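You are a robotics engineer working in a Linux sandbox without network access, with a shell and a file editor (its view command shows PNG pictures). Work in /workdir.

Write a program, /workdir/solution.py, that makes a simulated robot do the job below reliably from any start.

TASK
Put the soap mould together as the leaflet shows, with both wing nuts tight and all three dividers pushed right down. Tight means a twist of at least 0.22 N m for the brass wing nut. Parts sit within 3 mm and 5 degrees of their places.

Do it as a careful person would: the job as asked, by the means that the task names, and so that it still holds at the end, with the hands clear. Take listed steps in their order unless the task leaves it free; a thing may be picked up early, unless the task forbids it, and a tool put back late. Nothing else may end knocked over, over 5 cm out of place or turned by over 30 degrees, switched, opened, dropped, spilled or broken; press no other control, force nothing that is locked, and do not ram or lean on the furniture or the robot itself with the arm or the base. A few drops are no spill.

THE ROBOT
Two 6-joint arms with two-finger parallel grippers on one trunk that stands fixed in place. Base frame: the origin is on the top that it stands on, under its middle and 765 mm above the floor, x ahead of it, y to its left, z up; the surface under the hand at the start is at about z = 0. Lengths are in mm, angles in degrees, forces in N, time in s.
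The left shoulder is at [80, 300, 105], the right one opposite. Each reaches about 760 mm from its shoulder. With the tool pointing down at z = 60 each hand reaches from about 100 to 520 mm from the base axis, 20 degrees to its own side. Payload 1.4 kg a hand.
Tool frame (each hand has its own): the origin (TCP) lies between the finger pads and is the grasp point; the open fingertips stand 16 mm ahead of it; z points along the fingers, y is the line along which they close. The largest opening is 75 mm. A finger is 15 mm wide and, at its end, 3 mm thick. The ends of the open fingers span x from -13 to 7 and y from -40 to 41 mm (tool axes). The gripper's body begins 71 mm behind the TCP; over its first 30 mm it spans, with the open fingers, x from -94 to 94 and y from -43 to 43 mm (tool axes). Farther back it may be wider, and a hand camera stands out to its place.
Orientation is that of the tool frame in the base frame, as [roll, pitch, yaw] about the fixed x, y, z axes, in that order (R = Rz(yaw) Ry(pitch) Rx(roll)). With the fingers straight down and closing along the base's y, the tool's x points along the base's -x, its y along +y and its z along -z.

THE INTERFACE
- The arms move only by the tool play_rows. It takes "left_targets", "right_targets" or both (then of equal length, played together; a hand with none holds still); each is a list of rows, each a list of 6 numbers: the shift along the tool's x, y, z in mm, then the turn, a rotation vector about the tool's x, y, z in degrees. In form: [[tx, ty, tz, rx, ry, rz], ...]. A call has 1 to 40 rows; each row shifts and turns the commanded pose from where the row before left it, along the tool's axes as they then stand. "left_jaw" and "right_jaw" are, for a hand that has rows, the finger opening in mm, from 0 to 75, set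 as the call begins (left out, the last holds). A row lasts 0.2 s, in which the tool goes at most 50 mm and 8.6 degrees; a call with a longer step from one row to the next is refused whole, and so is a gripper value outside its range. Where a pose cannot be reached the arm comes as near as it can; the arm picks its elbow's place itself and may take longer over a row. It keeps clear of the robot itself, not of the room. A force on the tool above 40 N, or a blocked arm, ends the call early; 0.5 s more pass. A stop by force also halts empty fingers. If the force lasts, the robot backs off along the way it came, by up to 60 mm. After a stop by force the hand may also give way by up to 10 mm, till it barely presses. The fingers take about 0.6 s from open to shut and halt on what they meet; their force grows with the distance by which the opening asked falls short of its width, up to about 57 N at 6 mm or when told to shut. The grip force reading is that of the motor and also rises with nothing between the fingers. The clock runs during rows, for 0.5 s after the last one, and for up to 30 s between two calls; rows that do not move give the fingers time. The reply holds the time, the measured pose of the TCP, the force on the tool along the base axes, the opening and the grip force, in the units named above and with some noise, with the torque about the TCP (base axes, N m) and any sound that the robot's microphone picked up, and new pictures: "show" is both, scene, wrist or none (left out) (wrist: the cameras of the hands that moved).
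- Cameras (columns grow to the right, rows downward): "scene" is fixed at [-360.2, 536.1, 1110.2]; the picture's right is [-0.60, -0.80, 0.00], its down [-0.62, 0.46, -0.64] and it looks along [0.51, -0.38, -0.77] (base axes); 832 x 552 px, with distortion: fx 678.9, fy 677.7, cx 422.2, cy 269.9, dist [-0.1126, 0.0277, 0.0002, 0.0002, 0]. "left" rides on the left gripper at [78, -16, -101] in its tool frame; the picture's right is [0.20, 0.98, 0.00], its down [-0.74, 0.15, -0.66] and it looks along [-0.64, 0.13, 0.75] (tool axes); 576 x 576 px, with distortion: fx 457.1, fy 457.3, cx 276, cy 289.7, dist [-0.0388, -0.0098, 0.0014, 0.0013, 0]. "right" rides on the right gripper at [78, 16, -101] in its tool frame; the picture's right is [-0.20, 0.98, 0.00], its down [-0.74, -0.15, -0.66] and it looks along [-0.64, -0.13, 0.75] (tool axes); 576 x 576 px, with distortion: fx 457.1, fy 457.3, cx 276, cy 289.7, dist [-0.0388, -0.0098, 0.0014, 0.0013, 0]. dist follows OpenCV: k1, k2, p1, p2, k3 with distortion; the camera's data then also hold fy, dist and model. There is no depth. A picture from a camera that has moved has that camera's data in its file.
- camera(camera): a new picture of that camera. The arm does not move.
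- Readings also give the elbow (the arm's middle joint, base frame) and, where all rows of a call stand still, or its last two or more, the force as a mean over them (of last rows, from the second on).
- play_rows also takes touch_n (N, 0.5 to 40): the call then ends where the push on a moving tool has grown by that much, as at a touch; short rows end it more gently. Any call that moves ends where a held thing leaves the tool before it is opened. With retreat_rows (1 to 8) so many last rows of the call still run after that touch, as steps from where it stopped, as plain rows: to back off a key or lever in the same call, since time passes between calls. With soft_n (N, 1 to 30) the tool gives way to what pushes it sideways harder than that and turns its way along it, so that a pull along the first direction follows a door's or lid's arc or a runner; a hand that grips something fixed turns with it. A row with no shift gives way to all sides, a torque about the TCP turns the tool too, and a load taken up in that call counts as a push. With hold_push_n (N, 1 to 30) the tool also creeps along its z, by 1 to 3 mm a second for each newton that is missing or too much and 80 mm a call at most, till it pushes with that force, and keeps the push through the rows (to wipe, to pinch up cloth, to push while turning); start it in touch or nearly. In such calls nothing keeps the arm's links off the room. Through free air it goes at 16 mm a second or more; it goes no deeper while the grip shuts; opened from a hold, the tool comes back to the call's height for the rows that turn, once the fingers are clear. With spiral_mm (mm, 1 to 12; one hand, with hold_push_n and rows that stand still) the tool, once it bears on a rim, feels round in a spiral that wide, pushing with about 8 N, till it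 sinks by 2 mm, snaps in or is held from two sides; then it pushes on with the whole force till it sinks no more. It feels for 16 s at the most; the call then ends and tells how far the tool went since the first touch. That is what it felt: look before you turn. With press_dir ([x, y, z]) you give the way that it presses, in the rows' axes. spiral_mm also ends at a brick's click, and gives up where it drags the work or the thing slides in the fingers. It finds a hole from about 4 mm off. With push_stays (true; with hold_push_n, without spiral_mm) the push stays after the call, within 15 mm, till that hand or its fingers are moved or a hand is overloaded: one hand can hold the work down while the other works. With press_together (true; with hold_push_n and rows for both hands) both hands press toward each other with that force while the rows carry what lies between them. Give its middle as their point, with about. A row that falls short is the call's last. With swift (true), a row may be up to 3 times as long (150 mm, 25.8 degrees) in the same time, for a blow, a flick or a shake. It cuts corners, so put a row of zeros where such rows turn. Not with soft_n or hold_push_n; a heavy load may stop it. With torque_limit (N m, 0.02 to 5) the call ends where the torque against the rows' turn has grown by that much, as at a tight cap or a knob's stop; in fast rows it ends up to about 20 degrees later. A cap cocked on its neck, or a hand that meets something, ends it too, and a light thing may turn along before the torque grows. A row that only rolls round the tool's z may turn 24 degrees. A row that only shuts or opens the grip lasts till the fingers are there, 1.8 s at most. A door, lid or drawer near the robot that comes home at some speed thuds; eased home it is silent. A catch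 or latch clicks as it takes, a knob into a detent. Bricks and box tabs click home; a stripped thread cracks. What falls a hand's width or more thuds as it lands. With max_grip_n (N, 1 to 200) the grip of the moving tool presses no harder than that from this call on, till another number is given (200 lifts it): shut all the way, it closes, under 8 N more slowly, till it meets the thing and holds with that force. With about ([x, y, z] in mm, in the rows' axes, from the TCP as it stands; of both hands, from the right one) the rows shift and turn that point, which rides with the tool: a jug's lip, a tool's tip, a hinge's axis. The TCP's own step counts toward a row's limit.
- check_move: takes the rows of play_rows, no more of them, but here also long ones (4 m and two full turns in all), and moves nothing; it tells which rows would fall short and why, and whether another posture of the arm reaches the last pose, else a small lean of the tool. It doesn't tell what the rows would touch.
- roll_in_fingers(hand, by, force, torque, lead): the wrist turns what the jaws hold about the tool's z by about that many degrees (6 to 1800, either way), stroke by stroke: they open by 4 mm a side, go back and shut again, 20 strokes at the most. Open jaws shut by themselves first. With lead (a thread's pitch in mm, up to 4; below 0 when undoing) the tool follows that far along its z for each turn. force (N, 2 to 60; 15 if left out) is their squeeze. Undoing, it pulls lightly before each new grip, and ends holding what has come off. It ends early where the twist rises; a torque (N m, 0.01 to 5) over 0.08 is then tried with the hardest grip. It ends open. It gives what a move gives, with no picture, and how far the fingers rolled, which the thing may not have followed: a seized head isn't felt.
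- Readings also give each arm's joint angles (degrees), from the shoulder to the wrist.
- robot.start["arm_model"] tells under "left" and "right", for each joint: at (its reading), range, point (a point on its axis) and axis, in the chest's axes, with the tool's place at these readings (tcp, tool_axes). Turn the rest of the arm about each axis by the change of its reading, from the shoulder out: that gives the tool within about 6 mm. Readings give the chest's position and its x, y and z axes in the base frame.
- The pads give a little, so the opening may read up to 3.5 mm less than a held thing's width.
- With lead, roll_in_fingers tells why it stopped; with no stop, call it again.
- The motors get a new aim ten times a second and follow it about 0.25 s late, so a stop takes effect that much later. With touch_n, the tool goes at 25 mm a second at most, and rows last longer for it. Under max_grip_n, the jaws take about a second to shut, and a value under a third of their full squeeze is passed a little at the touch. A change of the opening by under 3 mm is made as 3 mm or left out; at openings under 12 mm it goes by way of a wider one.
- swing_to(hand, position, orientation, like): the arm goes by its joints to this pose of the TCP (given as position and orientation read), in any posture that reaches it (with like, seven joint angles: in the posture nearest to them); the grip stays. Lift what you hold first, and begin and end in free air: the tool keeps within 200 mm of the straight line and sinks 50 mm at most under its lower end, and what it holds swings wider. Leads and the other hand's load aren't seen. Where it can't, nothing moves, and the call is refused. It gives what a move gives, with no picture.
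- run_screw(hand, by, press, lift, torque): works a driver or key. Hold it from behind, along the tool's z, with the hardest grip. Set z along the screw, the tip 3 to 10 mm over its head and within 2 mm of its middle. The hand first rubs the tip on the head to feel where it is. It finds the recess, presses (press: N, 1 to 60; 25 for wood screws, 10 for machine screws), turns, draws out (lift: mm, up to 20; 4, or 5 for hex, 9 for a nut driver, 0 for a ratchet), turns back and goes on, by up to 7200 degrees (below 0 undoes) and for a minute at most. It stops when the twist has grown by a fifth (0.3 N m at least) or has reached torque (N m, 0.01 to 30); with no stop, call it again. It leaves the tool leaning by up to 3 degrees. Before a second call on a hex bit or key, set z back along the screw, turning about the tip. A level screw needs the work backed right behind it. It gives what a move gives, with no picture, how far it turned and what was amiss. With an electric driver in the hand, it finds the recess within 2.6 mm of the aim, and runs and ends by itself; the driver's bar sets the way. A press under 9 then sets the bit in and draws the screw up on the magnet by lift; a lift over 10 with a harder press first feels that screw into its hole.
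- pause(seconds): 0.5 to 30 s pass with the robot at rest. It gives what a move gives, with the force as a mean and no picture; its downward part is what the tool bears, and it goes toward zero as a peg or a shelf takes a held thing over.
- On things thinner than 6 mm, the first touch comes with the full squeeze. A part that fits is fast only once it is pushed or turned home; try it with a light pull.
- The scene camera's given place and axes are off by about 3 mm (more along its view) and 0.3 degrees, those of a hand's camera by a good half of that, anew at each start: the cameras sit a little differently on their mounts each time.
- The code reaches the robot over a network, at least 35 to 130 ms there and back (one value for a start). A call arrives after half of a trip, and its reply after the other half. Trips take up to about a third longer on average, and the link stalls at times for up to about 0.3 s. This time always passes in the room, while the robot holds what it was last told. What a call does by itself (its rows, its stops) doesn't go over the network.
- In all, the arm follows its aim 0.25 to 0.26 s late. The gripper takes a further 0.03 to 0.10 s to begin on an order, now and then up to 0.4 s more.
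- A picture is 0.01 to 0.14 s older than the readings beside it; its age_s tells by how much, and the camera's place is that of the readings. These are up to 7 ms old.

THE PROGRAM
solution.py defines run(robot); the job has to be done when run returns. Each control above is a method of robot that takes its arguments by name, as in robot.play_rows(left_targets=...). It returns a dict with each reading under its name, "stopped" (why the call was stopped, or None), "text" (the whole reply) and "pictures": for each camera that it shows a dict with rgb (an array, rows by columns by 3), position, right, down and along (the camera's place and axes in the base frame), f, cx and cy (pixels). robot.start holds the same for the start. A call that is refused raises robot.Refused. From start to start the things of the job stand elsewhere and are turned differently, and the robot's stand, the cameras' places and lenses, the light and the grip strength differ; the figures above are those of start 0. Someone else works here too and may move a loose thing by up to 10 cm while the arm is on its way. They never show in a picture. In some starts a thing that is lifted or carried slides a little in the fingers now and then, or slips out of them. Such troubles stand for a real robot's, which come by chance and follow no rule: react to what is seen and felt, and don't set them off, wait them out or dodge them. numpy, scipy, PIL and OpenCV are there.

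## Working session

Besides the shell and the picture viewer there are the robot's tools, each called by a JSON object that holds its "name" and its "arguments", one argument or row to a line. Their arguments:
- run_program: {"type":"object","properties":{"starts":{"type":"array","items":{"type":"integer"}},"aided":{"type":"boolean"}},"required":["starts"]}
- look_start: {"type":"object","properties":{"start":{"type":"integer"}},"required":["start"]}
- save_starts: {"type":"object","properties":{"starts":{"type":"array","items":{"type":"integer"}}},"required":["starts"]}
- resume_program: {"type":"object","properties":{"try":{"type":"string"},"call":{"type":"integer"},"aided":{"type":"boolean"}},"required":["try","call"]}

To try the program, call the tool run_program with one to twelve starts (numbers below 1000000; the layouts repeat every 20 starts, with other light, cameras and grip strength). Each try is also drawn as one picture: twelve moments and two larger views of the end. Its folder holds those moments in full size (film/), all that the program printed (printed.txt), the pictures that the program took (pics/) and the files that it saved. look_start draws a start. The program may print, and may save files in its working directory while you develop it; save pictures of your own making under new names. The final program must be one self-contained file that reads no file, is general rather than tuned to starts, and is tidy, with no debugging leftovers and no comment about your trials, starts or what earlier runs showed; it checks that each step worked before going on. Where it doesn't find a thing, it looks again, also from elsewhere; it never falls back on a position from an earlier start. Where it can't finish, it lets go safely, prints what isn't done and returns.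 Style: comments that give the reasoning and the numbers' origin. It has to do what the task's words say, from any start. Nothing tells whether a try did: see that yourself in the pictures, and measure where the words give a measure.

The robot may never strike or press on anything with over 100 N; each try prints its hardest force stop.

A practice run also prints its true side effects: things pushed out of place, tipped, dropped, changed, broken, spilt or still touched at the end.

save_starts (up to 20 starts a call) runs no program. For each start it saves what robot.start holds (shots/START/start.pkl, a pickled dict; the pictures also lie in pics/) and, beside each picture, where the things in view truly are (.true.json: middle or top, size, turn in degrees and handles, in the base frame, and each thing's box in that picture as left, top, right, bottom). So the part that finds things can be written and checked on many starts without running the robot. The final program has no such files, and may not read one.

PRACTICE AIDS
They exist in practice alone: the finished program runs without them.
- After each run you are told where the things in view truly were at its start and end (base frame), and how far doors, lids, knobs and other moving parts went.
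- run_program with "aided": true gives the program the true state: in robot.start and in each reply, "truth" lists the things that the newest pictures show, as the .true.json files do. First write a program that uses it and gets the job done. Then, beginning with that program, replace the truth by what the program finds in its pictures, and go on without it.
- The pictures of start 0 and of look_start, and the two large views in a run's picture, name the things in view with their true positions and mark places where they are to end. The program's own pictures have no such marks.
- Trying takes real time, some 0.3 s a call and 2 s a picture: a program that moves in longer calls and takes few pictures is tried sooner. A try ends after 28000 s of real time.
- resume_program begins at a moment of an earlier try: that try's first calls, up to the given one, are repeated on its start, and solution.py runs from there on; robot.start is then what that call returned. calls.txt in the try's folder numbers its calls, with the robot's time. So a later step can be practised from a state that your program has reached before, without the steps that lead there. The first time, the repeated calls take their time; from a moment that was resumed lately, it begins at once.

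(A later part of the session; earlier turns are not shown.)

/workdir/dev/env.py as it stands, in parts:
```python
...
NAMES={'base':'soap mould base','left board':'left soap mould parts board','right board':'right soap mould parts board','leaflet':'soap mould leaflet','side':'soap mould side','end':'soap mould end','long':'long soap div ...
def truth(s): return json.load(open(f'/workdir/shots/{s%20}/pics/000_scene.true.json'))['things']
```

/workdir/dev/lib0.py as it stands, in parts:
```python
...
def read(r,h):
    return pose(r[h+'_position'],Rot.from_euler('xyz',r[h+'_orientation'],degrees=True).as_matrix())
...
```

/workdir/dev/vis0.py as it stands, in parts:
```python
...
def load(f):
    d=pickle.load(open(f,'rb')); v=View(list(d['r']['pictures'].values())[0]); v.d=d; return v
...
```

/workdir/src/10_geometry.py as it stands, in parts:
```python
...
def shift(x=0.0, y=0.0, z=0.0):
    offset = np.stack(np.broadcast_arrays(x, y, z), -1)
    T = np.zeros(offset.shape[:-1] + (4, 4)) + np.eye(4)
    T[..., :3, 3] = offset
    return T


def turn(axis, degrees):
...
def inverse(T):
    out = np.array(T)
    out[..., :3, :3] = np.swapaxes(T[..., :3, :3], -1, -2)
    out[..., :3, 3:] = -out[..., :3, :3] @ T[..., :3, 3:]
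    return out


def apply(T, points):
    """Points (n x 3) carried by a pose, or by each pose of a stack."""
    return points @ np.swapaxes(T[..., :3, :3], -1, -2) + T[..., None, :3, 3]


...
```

View /workdir/v/a.png

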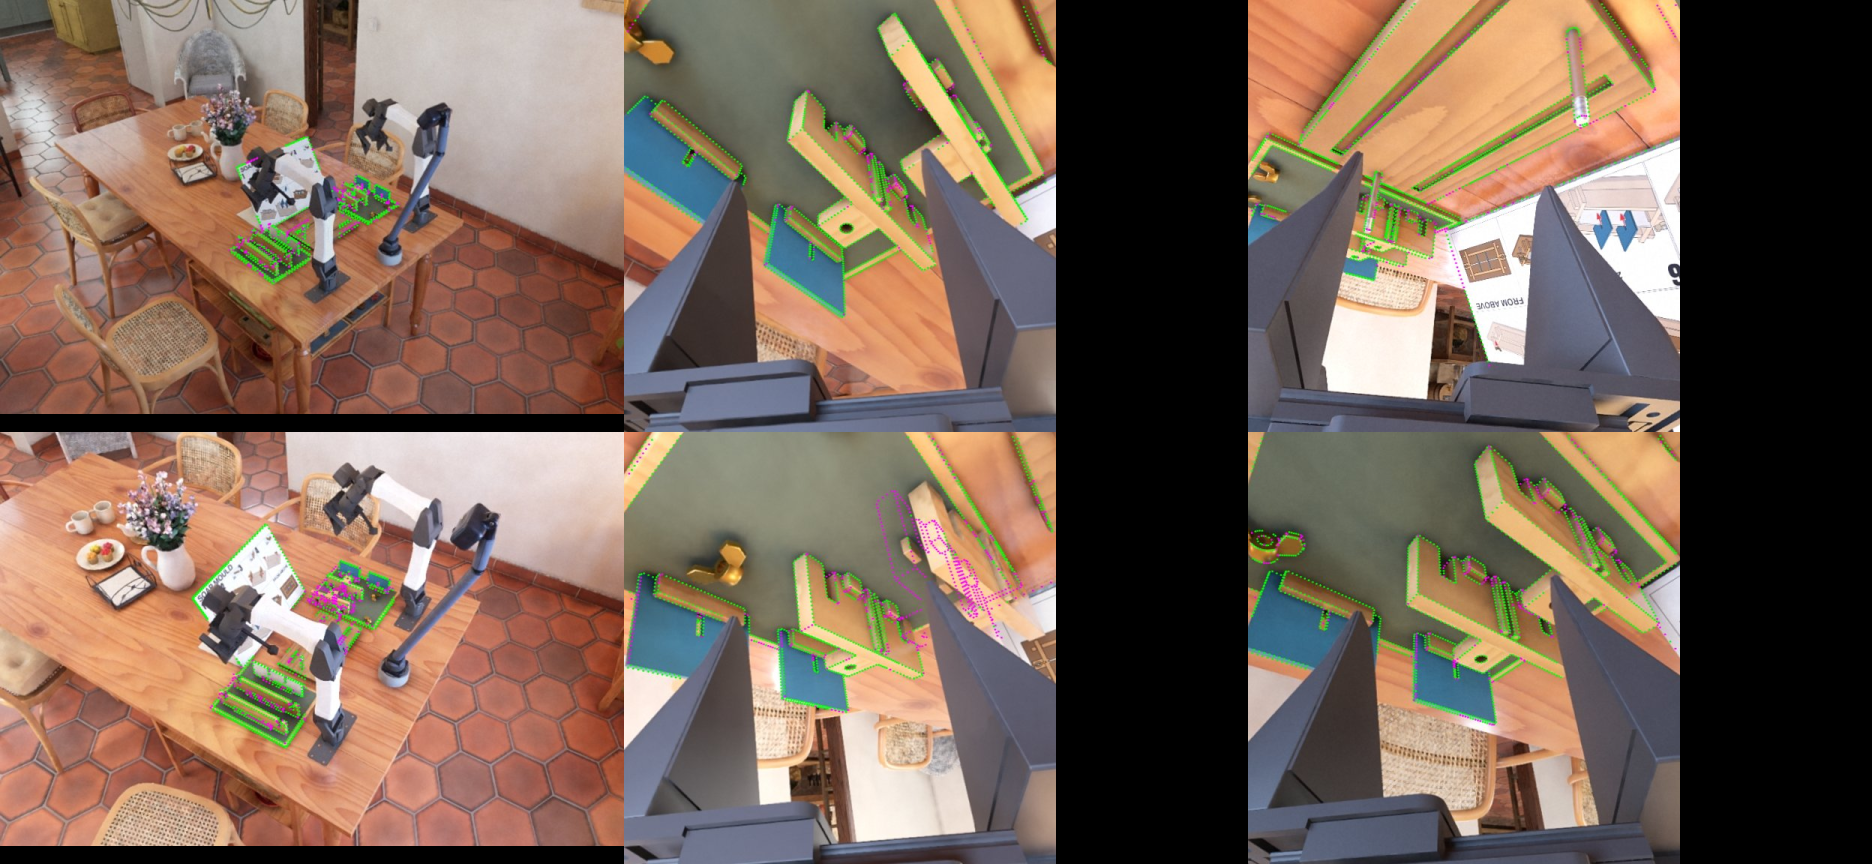

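```bash
cd /workdir && cat > /tmp/a.py <<'E'
exec(open('/workdir/dev/env.py').read())
import pickle
for t in truth(3):
    if 'end' in t['name'] or 'nut' in t['name'] or 'right' in t['name']: print('shot',t['name'],t['centre'],t['yaw'],t['tilt'])
s=pickle.load(open('runs/016_start3/start.pkl','rb'))
for t in s['truth']:
    if 'end' in t['name']: print('start',t['name'],t['centre'],t['yaw'],t['tilt'])
for n,nm,k,r in pickle.load(open('runs/016_start3/replies.pkl','rb')):
    if r.get('truth'): print(n,nm,r['time_s'],[(t['centre'],t['yaw']) for t in r['truth'] if t['name'].endswith(' end')])
print()
for s in range(20):
    tr=truth(s); b=[t for t in tr if t['name']==NAMES['right board']][0]
    B=inverse(shift(*b['centre'][:2])@turn(Z,b['yaw']+90))
    print(s,b['centre'][:2],b['yaw'],' | '.join('%s %s %.0f %.0f'%(t['name'][-3:],apply(B,np.array([t['centre']],float))[0].round(0)[:2],t['yaw']-b['yaw'],t['tilt']) for t in tr if t['name'] in (NAMES['end'],NAMES['nut'],NAMES['short'])))
E
python3 /tmp/a.py; grep -n "RACKS" -A3 src/30_shapes.py | head -30
```

```text
shot soap mould end [335.0, -170.0, 36.0] -85.0 0
shot soap mould end [324.0, -264.0, 36.0] -90.0 0
shot brass wing nut [178.0, -157.0, 17.0] 118.0 90
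shot brass wing nut [209.0, -283.0, 17.0] -95.0 90
shot right soap mould parts board [285.0, -255.0, 12.0] -90.0 0
start soap mould end [335.0, -170.0, 36.0] -85.0 0
start soap mould end [324.0, -264.0, 36.0] -90.0 0
169:LEFT_RACKS = {"side": [(0, 0), (0, 70)], "long": [(0, -70)]}
170:RIGHT_RACKS = {"end": [(40, 75), (40, 5)], "short": [(-60, -78), (65, -78)]}
171-
172-SHAPES = {
173-    "base": base_shape(),
--
179:    "left board": board_shape([(x, y, 140, 12.3) for x, y in LEFT_RACKS["side"]]
180:                              + [(x, y, 120, 4.3) for x, y in LEFT_RACKS["long"]]),
181:    "right board": board_shape([(x + d, y, 15.6, 12.7) for x, y in RIGHT_RACKS["end"] for d in both(28.2)]
182:                               + [(x, y, 70, 4.5) for x, y in RIGHT_RACKS["short"]]),
183-    "leaflet": leaflet_shape(),
184-}
185-Traceback (most recent call last):
  File "/tmp/a.py", line 9, in <module>
    if r.get('truth'): print(n,nm,r['time_s'],[(t['centre'],t['yaw']) for t in r['truth'] if t['name'].endswith(' end')])
                                  ~^^^^^^^^^^
KeyError: 'time_s'
```

```bash
cd /workdir && sed -i "s/r\['time_s'\]/r.get('time_s')/" /tmp/a.py && python3 /tmp/a.py | tail -24
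```

```text
23 check_move None [([335.0, -170.0, 36.0], -85.0), ([324.0, -264.0, 36.0], -90.0)]
24 play_rows 27.1 [([335.0, -170.0, 36.0], -85.0), ([324.0, -264.0, 36.0], -90.0)]
25 camera None [([335.0, -170.0, 36.0], -85.0), ([324.0, -264.0, 36.0], -90.0)]

0 [338.0, -268.0] -87.0 end [40. 62.] 0 0 | der [-60. -78.] 90 0 | end [40. -8.] 0 0 | der [ 65. -78.] 90 0 | nut [-109.  103.] 128 117 | nut [-101.   32.] -80 90
1 [347.0, -227.0] -90.0 end [40. 62.] 0 0 | der [-61. -78.] 90 0 | end [40. -8.] 0 0 | der [ 64. -78.] 90 0 | nut [-121.   52.] 2 90 | nut [-129.  -37.] 257 90
2 [337.0, -216.0] -87.0 end [39. 62.] 0 0 | der [-59. -78.] 90 0 | end [41. -8.] 0 0 | der [ 66. -78.] 90 0 | nut [-96.  64.] 0 0 | nut [-127.  -31.] 51 90
3 [285.0, -255.0] -90.0 end [50. 85.] 5 0 | der [-61. -78.] 90 0 | end [39. -9.] 0 0 | der [ 64. -79.] 90 0 | nut [-107.   98.] 208 90 | nut [-76. -28.] -5 90
4 [315.0, -253.0] -94.0 end [40. 61.] 0 0 | der [-61. -78.] 90 0 | end [40. -9.] 0 0 | der [ 64. -79.] 90 0 | nut [-111.   95.] 35 90 | nut [-115.  -43.] -77 90
5 [299.0, -286.0] -98.0 end [40. 62.] 0 0 | der [-60. -77.] 90 0 | end [40. -9.] 0 0 | der [ 64. -78.] 90 0 | nut [-139.   70.] -61 90 | nut [-105.   -4.] -19 90
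6 [281.0, -198.0] -88.0 end [40. 62.] 0 0 | end [41. -8.] 0 0 | der [ 65. -78.] 90 0 | nut [-127.   89.] 191 117 | nut [-78.   3.] 26 90
7 [321.0, -216.0] -93.0 end [40. 61.] 0 0 | der [-60. -77.] 90 0 | end [39. -8.] 0 0 | der [ 65. -78.] 90 0 | nut [-130.   75.] 137 117
8 [345.0, -230.0] -85.0 end [41. 62.] 0 0 | der [-60. -77.] 90 0 | end [40. -9.] 0 0 | der [ 64. -78.] 90 0 | nut [-107.  -12.] -23 90
9 [269.0, -177.0] -93.0 end [40. 61.] 0 0 | der [-60. -79.] 90 0 | end [41. -9.] 0 0 | der [ 65. -78.] 90 0 | nut [-129.  100.] 253 90 | nut [-104.  -29.] -86 90
10 [361.0, -201.0] -85.0 end [40. 62.] 0 0 | der [-60. -78.] 90 0 | end [39. -8.] 0 0 | der [ 64. -78.] 90 0 | nut [-149.   70.] 119 90 | nut [-83.  33.] 34 90
11 [302.0, -213.0] -98.0 end [41. 61.] 0 0 | der [-60. -78.] 90 0 | end [41. -8.] 0 0 | der [ 65. -78.] 90 0 | nut [-72.  66.] 160 90 | nut [-95.  -9.] 0 0
12 [332.0, -215.0] -92.0 end [40. 61.] 0 0 | der [-60. -78.] 90 0 | end [40. -9.] 0 0 | der [ 65. -78.] 90 0 | nut [-149.   73.] 256 90
13 [280.0, -141.0] -88.0 end [41. 62.] 0 0 | der [-60. -77.] 90 0 | end [41. -8.] 0 0 | der [ 65. -78.] 90 0 | nut [-107.   68.] -54 90 | nut [-114.  -16.] 131 90
14 [305.0, -177.0] -93.0 end [41. 61.] 0 0 | der [-60. -77.] 90 0 | end [40. -8.] 0 0 | der [ 65. -78.] 90 0 | nut [-95.  65.] 0 0
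15 [299.0, -189.0] -95.0 end [41. 61.] 0 0 | end [40. -9.] 0 0 | der [ 65. -79.] 90 0 | nut [-106.   88.] -58 90 | nut [-77. -15.] 110 90
16 [297.0, -188.0] -90.0 end [40. 62.] 0 0 | der [-60. -78.] 90 0 | end [40. -8.] 0 0 | der [ 65. -78.] 90 0 | nut [-106.   90.] -10 90 | nut [-73.  13.] -9 90
17 [352.0, -253.0] -84.0 end [41. 61.] 0 0 | der [-60. -77.] 90 0 | end [39. -8.] 0 0 | der [ 64. -78.] 90 0 | nut [-139.   99.] 22 90 | nut [-106.   27.] 29 90
18 [302.0, -202.0] -97.0 end [40. 62.] 0 0 | der [-60. -78.] 90 0 | end [39. -8.] 0 0 | der [ 65. -78.] 90 0 | nut [-152.   76.] 1 131 | nut [-73.  27.] 198 90
19 [291.0, -203.0] -95.0 end [40. 61.] 0 0 | der [-60. -79.] 90 0 | end [40. -9.] 0 0 | der [ 65. -79.] 90 0 | nut [-136.   52.] 256 90
```

```bash
cd /workdir && cat src/30_shapes.py
```

```text
# ----------------------------------------------------------------------------
# Shapes, as unions of convex pieces. The sizes are measured on the parts by
# fitting their edges in close pictures. Each part's frame has z = 0 at its
# foot, x along its length and y across it.
# ----------------------------------------------------------------------------

def box(xs, ys, zs):
    return np.array(list(itertools.product(xs, ys, zs)), float)


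def both(half, middle=0.0):
    return middle - half, middle + half


def circle(x, y, z, radius, count=20):
    a = np.linspace(0, 2 * np.pi, count + 1)
    return np.c_[x + radius * np.cos(a), y + radius * np.sin(a), z + 0 * a]


def rod(x, y, radius, zs, count=20):
    return np.vstack([circle(x, y, z, radius, count)[:-1] for z in zs])


def comb(length, thickness, height, slots, width, span):
    """A plate with slots of that width, which reach over span in z."""
    ys = both(thickness / 2)
    xs = [-length / 2] + [x for s in slots for x in both(width / 2, s)] + [length / 2]
    spine = (0, span[0]) if span[0] > 0 else (span[1], height)
    return [box(both(length / 2), ys, spine)] + [box(xs[i:i + 2], ys, span) for i in range(0, len(xs), 2)]


def hull_edges(hull):
    """(from, to, normal, normal) for the edges of a convex hull, without its faces' diagonals."""
    for i, neighbours in enumerate(hull.neighbors):
        for j in neighbours[neighbours > i]:
            m, n = hull.equations[[i, j], :3]
            if m @ n < 0.9999:
                a, b = np.intersect1d(hull.simplices[i], hull.simplices[j])
                yield hull.points[a], hull.points[b], m, n


COLOURS = ("wood", "felt", "blue", "white", "brass")


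class Shape:
    """Convex pieces, with points along the edges that a picture can show.

    marks are lines that lie on a face, like the rim of a hole: (points, normal).
    """

    def __init__(self, pieces, marks=(), step=3.0, colour="wood"):
        self.pieces = pieces
        self.corners = np.vstack(pieces)
        self.middle = (self.corners.min(0) + self.corners.max(0)) / 2
        self.radius = norm(self.corners - self.middle, axis=1).max()
        hulls = [ConvexHull(p) for p in pieces]
        faces = [np.unique(h.equations.round(5), axis=0) for h in hulls]
        self.planes = np.vstack(faces)
        self.first_plane = np.cumsum([0] + [len(f) for f in faces[:-1]])
        edges = [e for h in hulls for e in hull_edges(h)]
        edges += [(a, b, n, n) for line, n in marks for a, b in zip(line, line[1:])]
        a, b, m, n = np.array(edges, float).transpose(1, 0, 2)
        counts = np.ceil(norm(b - a, axis=1) / step).astype(int)
        edge = np.repeat(np.arange(len(a)), counts)
        along = np.concatenate([(np.arange(c) + 0.5) / c for c in counts])
        points = a[edge] + along[:, None] * (b - a)[edge]
        m, n = m[edge], n[edge]
        # An edge is real where an odd number of the four quarters round it is
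        # solid; with an even number it is a seam in a face, or buried.
        solid = sum(self.depth(points + 0.03 * d) > 0 for d in (m - n, n - m, m + n))
        cosine = (m * n).sum(1)
        keep = (solid % 2 == 0) | (cosine > 0.9999)
        self.points, self.edge = points[keep], edge[keep]
        self.tangents = unit(b - a)[self.edge]
        self.normals = np.stack([m, n], 1)[keep]
        # Facets under 35 degrees apart stand for a round surface.
        self.rounded = ((cosine > 0.82) & (cosine < 0.9999))[keep]
        self.spacing = (norm(b - a, axis=1) / counts)[self.edge]
        self.skin = self.scatter(hulls, 400 if self.radius > 150 else 160)
        self.colours = np.full(len(self.skin), COLOURS.index(colour))

    def scatter(self, hulls, count):
        """Points strewn evenly over the surface, at which a picture should have the shape's colour."""
        random = np.random.default_rng(0)
        triangles = np.concatenate([h.points[h.simplices] for h in hulls])
        normals = np.concatenate([h.equations[:, :3] for h in hulls])
        areas = norm(np.cross(triangles[:, 1] - triangles[:, 0], triangles[:, 2] - triangles[:, 0]), axis=1)
        i = random.choice(len(areas), 4 * count, p=areas / areas.sum())
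        points = np.einsum("nj,njk->nk", random.dirichlet((1, 1, 1), len(i)), triangles[i])
        return points[self.depth(points + 0.1 * normals[i]) < 0][:count]

    def depth(self, points):
        """How far inside the shape the points lie (negative: outside)."""
        heights = points @ self.planes[:, :3].T + self.planes[:, 3]
        return -np.maximum.reduceat(heights, self.first_plane, -1).min(-1)

    def hides(self, eye, points, slack=0.25):
        """Which points the shape hides from the eye; slack spares those on its surface."""
        slope = (points - eye) @ self.planes[:, :3].T
        slope[slope == 0] = 1e-9
        t = -(self.planes[:, :3] @ eye + self.planes[:, 3] + slack) / slope
        enter = np.maximum.reduceat(np.where(slope < 0, t, 0), self.first_plane, 1)
        leave = np.minimum.reduceat(np.where(slope > 0, t, 1), self.first_plane, 1)
        return (np.maximum(enter, 0) < np.minimum(leave, 1)).any(1)

    def facing(self, eye):
        """The edge points that can show from there; round surfaces show only their outline."""
        front = np.einsum("nfk,nk->nf", self.normals, eye - self.points) > 0
        return np.flatnonzero(np.where(self.rounded, front[:, 0] != front[:, 1], front.any(1)))


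UP = (0.0, 0.0, 1.0)
BASE_TOP, GROOVE_FLOOR, GROOVE_Y = 20.0, 16.0, 51.2
STUD_X, STUD_TOP = 122.3, 92.0
NOTCH_X, SLOT_X = 99.2, 31.1
WALL_TOP = 76.0                 # of the sides and ends, once in the mould
BOARD_TOP = 8.0
WING_TIP = (22.7, 15.7)         # radius and height of a wing's outermost point
NUT_BITES, PITCH = 7.3, 1.25    # a nut slides down the stud to that far over the lug; the thread is M8
NUT_LYING = 117.0               # the tilt at which a nut rests on its boss and both wings


def base_shape():
    """It is 280 x 170, but its rounded edges show 0.4 mm further in."""
    length, width = 139.6, 84.6
    groove, upper = both(6.35, GROOVE_Y), (GROOVE_FLOOR, BASE_TOP)
    pieces = [box(both(length), both(width), (0.5, GROOVE_FLOOR)), box(both(length), both(groove[0]), upper)]
    for s in (-1, 1):
        pieces += [box(both(length), (s * groove[1], s * width), upper), rod(s * STUD_X, 0, 3.9, (BASE_TOP, STUD_TOP - 1))]
        pieces += [box((t * 120.9, t * length), (s * groove[0], s * groove[1]), upper) for t in (-1, 1)]
    return Shape(pieces)


def end_shape():
    """The lug lies toward -y, the two ribs toward +y."""
    lug = box(both(14.75), (-37, -6), (44, 56))
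    ribs = [box((s * 2.45, s * 7.45), (6, 10), (0, 54)) for s in (-1, 1)]
    plate = comb(150, 12, 56, both(GROOVE_Y), 12.8, (0, 29))
    return Shape(plate + [lug] + ribs, [(circle(0, NOTCH_X - STUD_X, 56, 4.7, 12), UP)])


def nut_shape():
    """z is the thread's axis and the wings lie along x."""
    wing = ((7.9, 4), (19.5, 8.5), WING_TIP, (20, 22.5), (12, 21.8), (7.9, 13))
    wings = [np.array([(s * r, y, z) for r, z in wing for y in both(2.25)]) for s in (-1, 1)]
    bore = [(circle(0, 0, 11, 4.3, 12), UP), (circle(0, 0, 0, 4.3, 12), (0, 0, -1))]
    return Shape([rod(0, 0, 8.8, (0, 11))] + wings, bore, step=1.5, colour="brass")


def board_shape(racks):
    """A felt board with racks, each two rails: (x, y, length, gap)."""
    rails = [box(both(length / 2, x), (y + s * gap / 2, y + s * (gap / 2 + 6.2)), (BOARD_TOP, 23))
             for x, y, length, gap in racks for s in (-1, 1)]
    felt = np.array([(132.2 * x, 102.2 * y, BOARD_TOP) for x, y in ((1, 1), (-1, 1), (-1, -1), (1, -1), (1, 1))])
    shape = Shape([box(both(140), both(110), (0, BOARD_TOP))] + rails, [(felt, UP)])
    shape.colours[(np.abs(shape.skin) < felt[0] + 0.01).all(1)] = COLOURS.index("felt")
    return shape


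def leaflet_shape():
    """A panel that leans back; it is cut into strips so that a map of heights shows the slope."""
    zs = np.linspace(0, 265, 12)
    return Shape([np.array([(x, y, z) for z in pair for x in both(210) for y in both(2, 94 - 0.575 * z)])
                  for pair in zip(zs, zs[1:])], step=8.0, colour="white")


# Where the parts stand on their boards.
LEFT_RACKS = {"side": [(0, 0), (0, 70)], "long": [(0, -70)]}
RIGHT_RACKS = {"end": [(40, 75), (40, 5)], "short": [(-60, -78), (65, -78)]}

SHAPES = {
    "base": base_shape(),
    "side": Shape(comb(240, 12, 60, both(NOTCH_X), 13, (32, 60))),
    "end": end_shape(),
    "long": Shape(comb(185, 4, 68, both(SLOT_X), 4.7, (34, 68)), colour="white"),
    "short": Shape(comb(88.5, 4, 68, [0], 4.8, (0, 34)), colour="blue"),
    "nut": nut_shape(),
    "left board": board_shape([(x, y, 140, 12.3) for x, y in LEFT_RACKS["side"]]
                              + [(x, y, 120, 4.3) for x, y in LEFT_RACKS["long"]]),
    "right board": board_shape([(x + d, y, 15.6, 12.7) for x, y in RIGHT_RACKS["end"] for d in both(28.2)]
                               + [(x, y, 70, 4.5) for x, y in RIGHT_RACKS["short"]]),
    "leaflet": leaflet_shape(),
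}

# The robot's own outline. A finger (that on +y, its pad at y = 0) has at each
# z its back x, the y of its inner face and the y of its outer face.
FINGER_FRONT = 4.4
FINGER_TIP = 17.0
FINGER_PROFILE = ((FINGER_TIP, -6, 0.3, 1.8), (15, -9, 0.3, 3.5), (1, -21.4, 0.4, 6.2), (-9, -30.6, 1.1, 8),
                  (-19, -39.7, 1.7, 12), (-34, -53.6, 2.7, 18.4), (-50, -70, 3, 24), (-71, -94, 3, 29))
FINGER = [np.array([(x, y, z) for z, back, *ys in pair for x in (back, FINGER_FRONT) for y in ys])
          for pair in zip(FINGER_PROFILE, FINGER_PROFILE[1:])]
PALM = [box((-94, 8), both(45), (-92, -66)), rod(-44, 0, 31, (-200, -92), 8)]
MAST = [rod(0, 0, 45, (0, 100), 12), np.vstack([circle(0, 0, 75, 26), circle(-162, 0, 545, 26)]),
        box((-190, -65), both(55), (540, 715))]


def hand_pieces(opening):
    return [(p + (0, opening / 2, 0)) * (1, s, 1) for p in FINGER for s in (-1, 1)] + PALM


def camera_pieces(side):
    """The camera's case behind its lens, and the bracket that carries it."""
    return [box((65, 105), both(22, -16 * side), (-132, -88)), box((-15, 70), both(18), (-135, -112))]


def arm_balls(frames):
    """Centres and radii of balls that cover the arm from its foot to the wrist."""
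    joints = [F[..., :3, 3] for F in frames]
    elbow = apply(frames[2], np.array([[FOREARM[0], 0, 40]]))[..., 0, :]
    links = ((joints[0], joints[1], 3, 48), (joints[1], joints[2], 8, 42),
             (elbow, joints[3], 7, 38), (joints[3], joints[4], 2, 45))
    centres = [a + (b - a) * t for a, b, count, _ in links for t in np.linspace(0, 1, count)]
    return np.stack(centres, -2), np.array([r for _, _, count, r in links for _ in range(count)], float)
```

```bash
cd /workdir && cat src/40_vision.py
```

```text
# ----------------------------------------------------------------------------
# Pictures
# ----------------------------------------------------------------------------

BINS = 12                       # edge directions told apart, 15 degrees each


def camera_pose(picture):
    T = shift(*picture["position"])
    axes = np.array([picture[k] for k in ("right", "down", "along")]).T
    T[:3, :3] = Rotation.from_matrix(axes).as_matrix()
    return T


def bin_of(tangents):
    """The direction bin of the normal to these directions in a picture."""
    return np.rint(np.arctan2(tangents[..., 0], -tangents[..., 1]) * BINS / np.pi).astype(int) % BINS


class Lens:
    """A camera without its distortion, and what the robot hides from it."""

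    def __init__(self, picture, scale=1.0):
        self.size = np.rint(np.array(picture["rgb"].shape[1::-1]) * scale).astype(int)
        self.focal = np.array([picture["f"], picture.get("fy", picture["f"])]) * scale
        self.centre = (np.array([picture["cx"], picture["cy"]]) + 0.5) * scale - 0.5
        self.blocked = np.full(self.size[::-1], np.inf, np.float32)

    def project(self, points):
        return points[..., :2] / np.maximum(points[..., 2:], 1.0) * self.focal + self.centre

    def cells(self, pixels):
        u, v = np.moveaxis(np.clip(pixels + 0.5, 0, self.size - 1).astype(int), -1, 0)
        return v, u

    def block(self, pieces, balls=()):
        """Marks what lies behind these pieces and balls (camera axes) as hidden, and the rim too."""
        shapes = [(p[:, 2].mean(), cv2.convexHull(self.project(p).clip(-3000, 3000).astype(np.int32)))
                  for p in pieces if p[:, 2].max() > 15 and p[:, 2].min() > -25]
        for centre, radius in balls:
            if centre[2] > radius + 20:
                ring = circle(*centre, radius * norm(centre) / centre[2], 12)
                shapes.append((centre[2], self.project(ring).clip(-3000, 3000).astype(np.int32)))
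        self.blocked[:] = np.inf
        for depth, outline in sorted(shapes, key=lambda s: -s[0]):
            cv2.fillConvexPoly(self.blocked, outline, max(float(depth) - 25, 0.0))
        self.blocked[[0, -1]] = self.blocked[:, [0, -1]] = 0
        self.blocked = cv2.erode(self.blocked, np.ones((9, 9), np.uint8))

    def shows(self, pixels, depths):
        return (depths > 20) & (depths < self.blocked[self.cells(pixels)])


class View(Lens):
    """A picture with its edges, arranged to give the nearest one of any direction at once."""

    def __init__(self, picture, camera, scale=1.0):
        super().__init__(picture, scale)
        self.picture, self.camera = picture, camera
        K = np.array([[picture["f"], 0, picture["cx"]], [0, picture.get("fy", picture["f"]), picture["cy"]], [0, 0, 1]])
        rgb = cv2.undistort(np.ascontiguousarray(picture["rgb"]), K, np.array(picture.get("dist", np.zeros(5)), float))
        self.rgb = cv2.resize(rgb, tuple(map(int, self.size)), interpolation=cv2.INTER_AREA)
        self.smooth = cv2.GaussianBlur(self.rgb.astype(np.float32), (0, 0), 0.8)
        self.colours = None
        self.find_edges()

    def find_edges(self):
        gx, gy = (cv2.Sobel(self.smooth, cv2.CV_32F, i, 1 - i) / 8 for i in (1, 0))
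        xx, xy, yy = ((a * b).sum(2) for a, b in ((gx, gx), (gx, gy), (gy, gy)))
        angle = 0.5 * np.arctan2(cv2.GaussianBlur(2 * xy, (0, 0), 1.2), cv2.GaussianBlur(xx - yy, (0, 0), 1.2))
        c, s = np.cos(angle), np.sin(angle)
        slope = np.sqrt(np.maximum(xx * c * c + 2 * xy * c * s + yy * s * s, 0))
        v, u = np.indices(slope.shape, np.float32)
        before, after = (cv2.remap(slope, u + k * c, v + k * s, cv2.INTER_LINEAR) for k in (-1, 1))
        # The flattest quarter of the picture tells how grainy this camera is.
        floor = max(2.0, 2.5 * np.percentile(slope, 25))
        ridge = (slope > floor) & (slope >= before) & (slope > after)
        peak, before, after = slope[ridge], before[ridge], after[ridge]
        fine = 0.5 * (after - before) / (2 * peak - before - after)
        # Entry 0 stands for "no edge at all".
        self.edges = np.vstack([[-1e4, -1e4], np.c_[u[ridge] + fine * c[ridge], v[ridge] + fine * s[ridge]]]).astype(np.float32)
        self.strength = np.r_[0, peak ** 2 / (peak ** 2 + (2 * floor) ** 2)].astype(np.float32)
        rows, columns = np.nonzero(ridge)
        self.nearest = np.zeros((BINS,) + slope.shape, np.int32)
        for k in range(BINS):
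            chosen = np.flatnonzero(np.abs(np.sin(angle[ridge] - k * np.pi / BINS)) < np.sin(15 * RAD))
            if len(chosen):
                free = np.ones(slope.shape, np.uint8)
                free[rows[chosen], columns[chosen]] = 0
                labels = cv2.distanceTransformWithLabels(free, cv2.DIST_L2, 3, labelType=cv2.DIST_LABEL_PIXEL)[1]
                self.nearest[k] = chosen[labels - 1] + 1

    def match(self, pixels, bins):
        """For each pixel the way to the nearest edge of its direction, and that edge's strength."""
        found = self.nearest[(bins,) + self.cells(pixels)]
        return self.edges[found] - pixels, self.strength[found]

    def classes(self):
        """For each of COLOURS a map: above 0 where the picture has that colour, else -0.5."""
        if self.colours is None:
            # Ratios don't depend on shade; their ranges leave room for a camera's colour cast.
            r, g, b = np.moveaxis(np.log(self.smooth + 4), -1, 0)
            red, yellow = r - g, g - b
            found = np.array([(red > 0.1) & (yellow > 0.15),
                              (red < 0.15) & (red > -0.3) & (yellow > -0.02) & (yellow < 0.4) & (g < np.log(165)),
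                              (red < -0.12) & (yellow < 0.02),
                              (np.abs(red) < 0.16) & (np.abs(yellow) < 0.16) & (g > np.log(120)),
                              (yellow > 0.45) & (yellow > red + 0.33)])
            # The table is wood too, so that colour proves little.
            self.colours = np.where(found, np.float32([0.1, 0.5, 0.5, 0.5, 0.5])[:, None, None], np.float32(-0.5))
        return self.colours

    def colour_match(self, points, colours):
        """How well points (camera axes) have their materials' colours; 0 where they are hidden."""
        pixels = self.project(points)
        return self.shows(pixels, points[..., 2]) * self.classes()[(colours,) + self.cells(pixels)]


# ----------------------------------------------------------------------------
# The estimate. The arms' readings are off by degrees and the fits are tight to
# half a millimetre, so everything is measured from pictures: one Kalman filter
# holds small corrections to a tree of frames (arms, cameras, things), and each
# picture corrects all of them by the edges that it shows.
# ----------------------------------------------------------------------------

class Estimate:
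    SIZE = 176

    def __init__(self):
        self.mean = np.zeros(self.SIZE)
        self.spread = np.zeros((self.SIZE, self.SIZE))      # the covariance
        self.used = 0

    def allot(self, count):
        self.used += count
        return slice(self.used - count, self.used)

    def forget(self, slots, keep=0.0):
        self.mean[slots] *= keep
        self.spread[slots] *= keep
        self.spread[:, slots] *= keep


def sigmas(across, up, tilt, yaw):
    return np.array([across, across, up, tilt, tilt, yaw], float)


class Frame:
    """A pose: that of the parent frame, then a given one, then an estimated correction."""

    def __init__(self, estimate, parent=None, local=None, sigma=(0,) * 6):
        self.estimate, self.slots = estimate, estimate.allot(6)
        self.place(parent, shift() if local is None else local, sigma)

    def place(self, parent, local, sigma, pivot=None):
        self.parent, self.local = parent, local
        self.estimate.forget(self.slots)
        self.loosen(sigma, pivot)

    def loosen(self, sigma, pivot=None):
        """Adds doubt, given about a frame in the parent (else in the parent's axes, about this origin)."""
        A = adjoint(inverse(self.local) @ (shift(*self.local[:3, 3]) if pivot is None else pivot)) * sigma
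        self.estimate.spread[self.slots, self.slots] += A @ A.T

    def relative(self):
        return self.local @ to_pose(self.estimate.mean[self.slots])

    def pose(self):
        return self.parent.pose() @ self.relative() if self.parent else self.relative()

    def motion(self):
        """6 x SIZE: how this frame moves, in the outer axes, with each entry of the estimate."""
        M = self.parent.motion() if self.parent else np.zeros((6, Estimate.SIZE))
        M[:, self.slots] += adjoint(self.pose())
        return M

    def rides_on(self, other):
        return self is other or (self.parent is not None and self.parent.rides_on(other))


class Joints(Frame):
    """An arm's hand, from its joint readings plus each joint's offset, scale error and sag."""

    def __init__(self, estimate, side):
        self.estimate, self.side, self.q = estimate, side, None
        self.parent = Frame(estimate, sigma=sigmas(3, 3, 0.5, 0.5))
        self.slots = estimate.allot(18)
        # The brief gives 2 to 6 degrees at the hand; fixed offsets make most of that.
        estimate.spread[self.slots, self.slots] = np.diag([2.2 ** 2] * 6 + [0.8 ** 2] * 12)

    @staticmethod
    def terms(q):
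        """6 x 18 for each posture: what each entry of the estimate adds to each joint."""
        T = np.zeros(q.shape + (18,))
        six = np.arange(6)
        T[..., six, six] = 1
        T[..., six, six + 6] = (q - (30, 10, 90, 80, 90, 0)) / 90
        # Each link's weight bends the joints before it, by the sine of its lean.
        leans = np.sin((np.cumsum(q[..., 1:4], -1) - (0, 14, 0)) * RAD)
        T[..., [1, 1, 2, 1, 2, 3], six + 12] = leans[..., [0, 1, 1, 2, 2, 2]]
        return T

    def true(self, q):
        return q + self.terms(q) @ self.estimate.mean[self.slots]

    def relative(self):
        return chain(self.side, self.true(self.q))[-1]

    def motion(self):
        M = self.parent.motion()
        turns = joint_motions(self.side, chain(self.side, self.true(self.q)))
        M[:, self.slots] += adjoint(self.parent.pose()) @ turns @ self.terms(self.q)
        return M


class Body(Frame):
    def __init__(self, estimate, kind, shape=None):
        super().__init__(estimate)
        self.kind, self.shape = kind, shape or SHAPES[kind]
        self.known = False      # whether its pose is known well enough to look for its edges
        self.done = False       # whether it is in its place in the mould

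    def middle(self):
        return apply(self.pose(), self.shape.middle[None])[0]

    def doubt(self):
        """In mm: how well its place is known if all else were known exactly."""
        spread, own = self.estimate.spread, np.zeros(Estimate.SIZE, bool)
        own[self.slots] = True
        link = spread[own][:, ~own]
        left = spread[own][:, own] - link @ np.linalg.solve(spread[~own][:, ~own] + 1e-6 * np.eye((~own).sum()), link.T)
        return np.sqrt(np.diag(left)[:3].max().clip(0))


class Screen:
    """Bodies as things that hide others from a camera."""

    def __init__(self, camera, bodies):
        poses = [inverse(camera) @ b.pose() for b in bodies]
        self.items = [(b.shape, inverse(T), apply(T, b.shape.middle[None])[0]) for b, T in zip(bodies, poses)]

    def visible(self, points):
        """The numbers of those points (camera axes) that no body hides."""
        keep, rays = np.arange(len(points)), unit(points)
        for shape, back, middle in self.items:
            near = np.flatnonzero(middle @ middle - (rays[keep] @ middle) ** 2 < shape.radius ** 2)
            if len(near):
                keep = np.delete(keep, near[shape.hides(back[:3, 3], apply(back, points[keep[near]]))])
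        return keep


def skin_in_sight(camera, bodies, screens):
    """The bodies' surface points that no screen hides (camera axes), and their colours."""
    points = np.vstack([apply(inverse(camera) @ b.pose(), b.shape.skin) for b in bodies])
    keep = Screen(camera, screens).visible(points)
    return points[keep], np.concatenate([b.shape.colours for b in bodies])[keep]


class Contour:
    """The edge points of some bodies that a camera should see, about 4 pixels apart."""

    def __init__(self, lens, camera, bodies, screens, anywhere=False):
        parts = [(np.zeros((0, 3)), np.zeros((0, 2)), np.zeros(0, int), np.zeros(0, int))]
        for number, body in enumerate(bodies):
            shape, T = body.shape, inverse(camera) @ body.pose()
            i = shape.facing(inverse(T)[:3, 3])
            points = apply(T, shape.points[i])
            pixels = lens.project(points)
            tangents = lens.project(apply(T, shape.points[i] + shape.tangents[i])) - pixels
            stride = np.rint(4 / np.maximum(norm(tangents, axis=1) * shape.spacing[i], 0.1)).clip(1)
            keep = (anywhere | lens.shows(pixels, points[:, 2])) & (i % stride == 0)
            parts.append((points[keep], unit(tangents[keep]), shape.edge[i[keep]], np.full(keep.sum(), number)))
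        parts = [np.concatenate(p) for p in zip(*parts)]
        keep = Screen(camera, screens).visible(parts[0])
        self.points, tangents, edges, self.owner = (p[keep] for p in parts)
        self.pixels, self.depths = lens.project(self.points), self.points[:, 2]
        self.normals, self.bins = tangents[:, ::-1] * (-1, 1), bin_of(tangents)
        # Points on one edge share their errors, so a long edge counts less than its length.
        _, edges, counts = np.unique(edges * len(bodies) + self.owner, return_inverse=True, return_counts=True)
        self.weights = (counts[edges] + 4.0) ** -0.5

    def rates(self, lens, camera, bodies):
        """n x 2 x SIZE: how the points' pixels move with each entry of the estimate."""
        x, y, z = self.points.T
        o = np.zeros_like(z)
        along = np.array([[1 / z, o, -x / z ** 2], [o, 1 / z, -y / z ** 2]]).transpose(2, 0, 1) * lens.focal[:, None]
        rates = np.concatenate([along, np.cross(self.points[:, None], along) * RAD], 2)
        out = np.zeros((len(z), 2, Estimate.SIZE))
        into_camera, own = adjoint(inverse(camera.pose())), camera.motion()
        for number in np.unique(self.owner):
            mine = self.owner == number
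            out[mine] = rates[mine] @ (into_camera @ (bodies[number].motion() - own))
        return out


SHARP = 1.2         # pixels: how far a right model's edges lie from the picture's
CHANCE = 0.25       # how well a wrong pose matches on average, on this grainy table


def agreement(gaps, strength, width=SHARP):
    return strength * np.exp(-0.5 * (gaps ** 2).sum(-1) / width ** 2)


class Fit:
    """Fits the estimate to one picture. It works in z, the change counted in standard deviations."""

    def __init__(self, estimate, view, bodies, screens, spread=None):
        self.estimate, self.view, self.bodies, self.screens = estimate, view, list(bodies), screens
        values, vectors = np.linalg.eigh(estimate.spread if spread is None else spread)
        self.root = (vectors * np.sqrt(values.clip(0)))[:, values > 1e-9]
        self.prior, self.z = estimate.mean.copy(), np.zeros(self.root.shape[1])
        self.random = np.random.default_rng(0)
        self.move(0)

    def move(self, step):
        self.z = self.z + step
        self.estimate.mean = self.prior + self.root @ self.z
        self.contour = c = Contour(self.view, self.view.camera.pose(), self.bodies, self.screens)
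        self.rates = c.rates(self.view, self.view.camera, self.bodies) @ self.root

    def equations(self, chosen, step, width=SHARP):
        """The normal equations for a further step, from the prior and the chosen points."""
        c, rates = self.contour, self.rates[chosen]
        gaps, strength = self.view.match(c.pixels[chosen] + rates @ step, c.bins[chosen])
        weights = c.weights[chosen] * strength / width ** 2 / (1 + 0.5 * (gaps ** 2).sum(1) / width ** 2) ** 2
        across = np.einsum("nik,ni->nk", rates, c.normals[chosen])
        return (np.eye(len(step)) + across.T @ (across * weights[:, None]),
                across.T @ (weights * (gaps * c.normals[chosen]).sum(1)) - self.z - step)

    def polish(self, widths=(2.0, 1.5, SHARP, SHARP, SHARP)):
        step = np.zeros_like(self.z)
        for width in widths:
            step = step + np.linalg.solve(*self.equations(slice(None), step, width))
        self.move(step)

    def search(self, group, count=3000):
        """Finds the best fit for a group of bodies, among those that the other bodies allow.

        Parallel edges give many false local fits, so it draws many guesses,
        lets the best ones settle, and then does the same round the winner.
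        """
        c = self.contour
        mine = np.isin(c.owner, [self.bodies.index(b) for b in group if b in self.bodies])
        if mine.sum() < 8:
            return
        H, g = self.equations(~mine, np.zeros_like(self.z))
        centre, root = np.linalg.solve(H, g), np.linalg.inv(np.linalg.cholesky(H)).T
        i = self.random.permutation(np.flatnonzero(mine))[:320]
        weights = c.weights[i] * mine.sum() / len(i)
        rates = self.rates[i] @ root
        # Only the few directions that move these edges are searched; sizes are in pixels.
        across = np.einsum("nik,ni->nk", rates, c.normals[i])
        squares, ways = np.linalg.eigh(across.T @ across / len(i))
        sizes = np.sqrt(squares[::-1].clip(0))
        if sizes[0] < 0.5:
            return
        ways = ways[:, ::-1][:, :min(12, (sizes > 0.15).sum())]
        rates = (rates @ ways).astype(np.float32)
        across = np.einsum("nik,ni->nk", rates, c.normals[i])
        # Guesses are counted from the present fit, which lies at `now` in the prior.
        now = -ways.T @ np.linalg.solve(root, centre)

        def evaluate(guesses, width):
            pixels = c.pixels[i].astype(np.float32) + np.tensordot((guesses - now).astype(np.float32), rates, (1, 2))
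            gaps, strength = self.view.match(pixels, c.bins[i])
            shown = self.view.shows(pixels, c.depths[i]) * weights
            scores = (shown * (agreement(gaps, strength, width) - CHANCE)).sum(1) - 0.5 * (guesses ** 2).sum(1)
            return scores, gaps, shown * strength

        def settle(guesses, widths):
            for width in widths:
                _, gaps, w = evaluate(guesses, width)
                w = w / width ** 2 / (1 + 0.5 * (gaps ** 2).sum(-1) / width ** 2) ** 2
                H = (w[:, None] * across.T) @ across + np.eye(len(now))
                g = (w * (gaps * c.normals[i]).sum(-1)) @ across - guesses
                guesses = guesses + np.linalg.solve(H, g[..., None])[..., 0]
            return guesses[np.argsort(-evaluate(guesses, 1.5)[0])]

        best = now[None]
        for reach in (1.3, 0.4, 0.15):
            width = np.clip(0.25 * reach * sizes[0], 1.5, 4.0)
            draws = int(np.clip(40 * reach * sizes[0] ** 1.5, 60, count))
            around = best[self.random.integers(len(best), size=draws)] * (reach < 1)
            # Some guesses differ in a few directions only: that is how a fit slides along its edges.
            varied = self.random.random((draws, len(now))) < (1 if reach > 1 else 0.4)
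            guesses = around + np.where(varied, reach, 0.02) * self.random.standard_normal(varied.shape)
            guesses = guesses[np.argsort(-evaluate(guesses, width)[0])[:max(24, draws // 25)]]
            best = settle(np.vstack([best, guesses]), (width, width, 0.7 * width + 0.45, 2.0, 1.5, 1.5))[:6]
        self.move(root @ ways @ (best[0] - now))

    def verdict(self):
        """For each body: the weight of its edges in view, and the share that the picture bears out."""
        c = self.contour
        found = agreement(*self.view.match(c.pixels, c.bins), 1.5)
        shown, met = (np.bincount(c.owner, w, len(self.bodies)) for w in (c.weights, c.weights * found))
        return {b: (s, m / max(s, 1e-9)) for b, s, m in zip(self.bodies, shown, met)}

    def score(self):
        return sum(shown * (share - CHANCE) for shown, share in self.verdict().values()) - 0.5 * self.z @ self.z

    def commit(self):
        H, _ = self.equations(slice(None), np.zeros_like(self.z))
        self.estimate.spread = self.root @ np.linalg.solve(H, self.root.T)

    def undo(self):
        self.estimate.mean = self.prior
```

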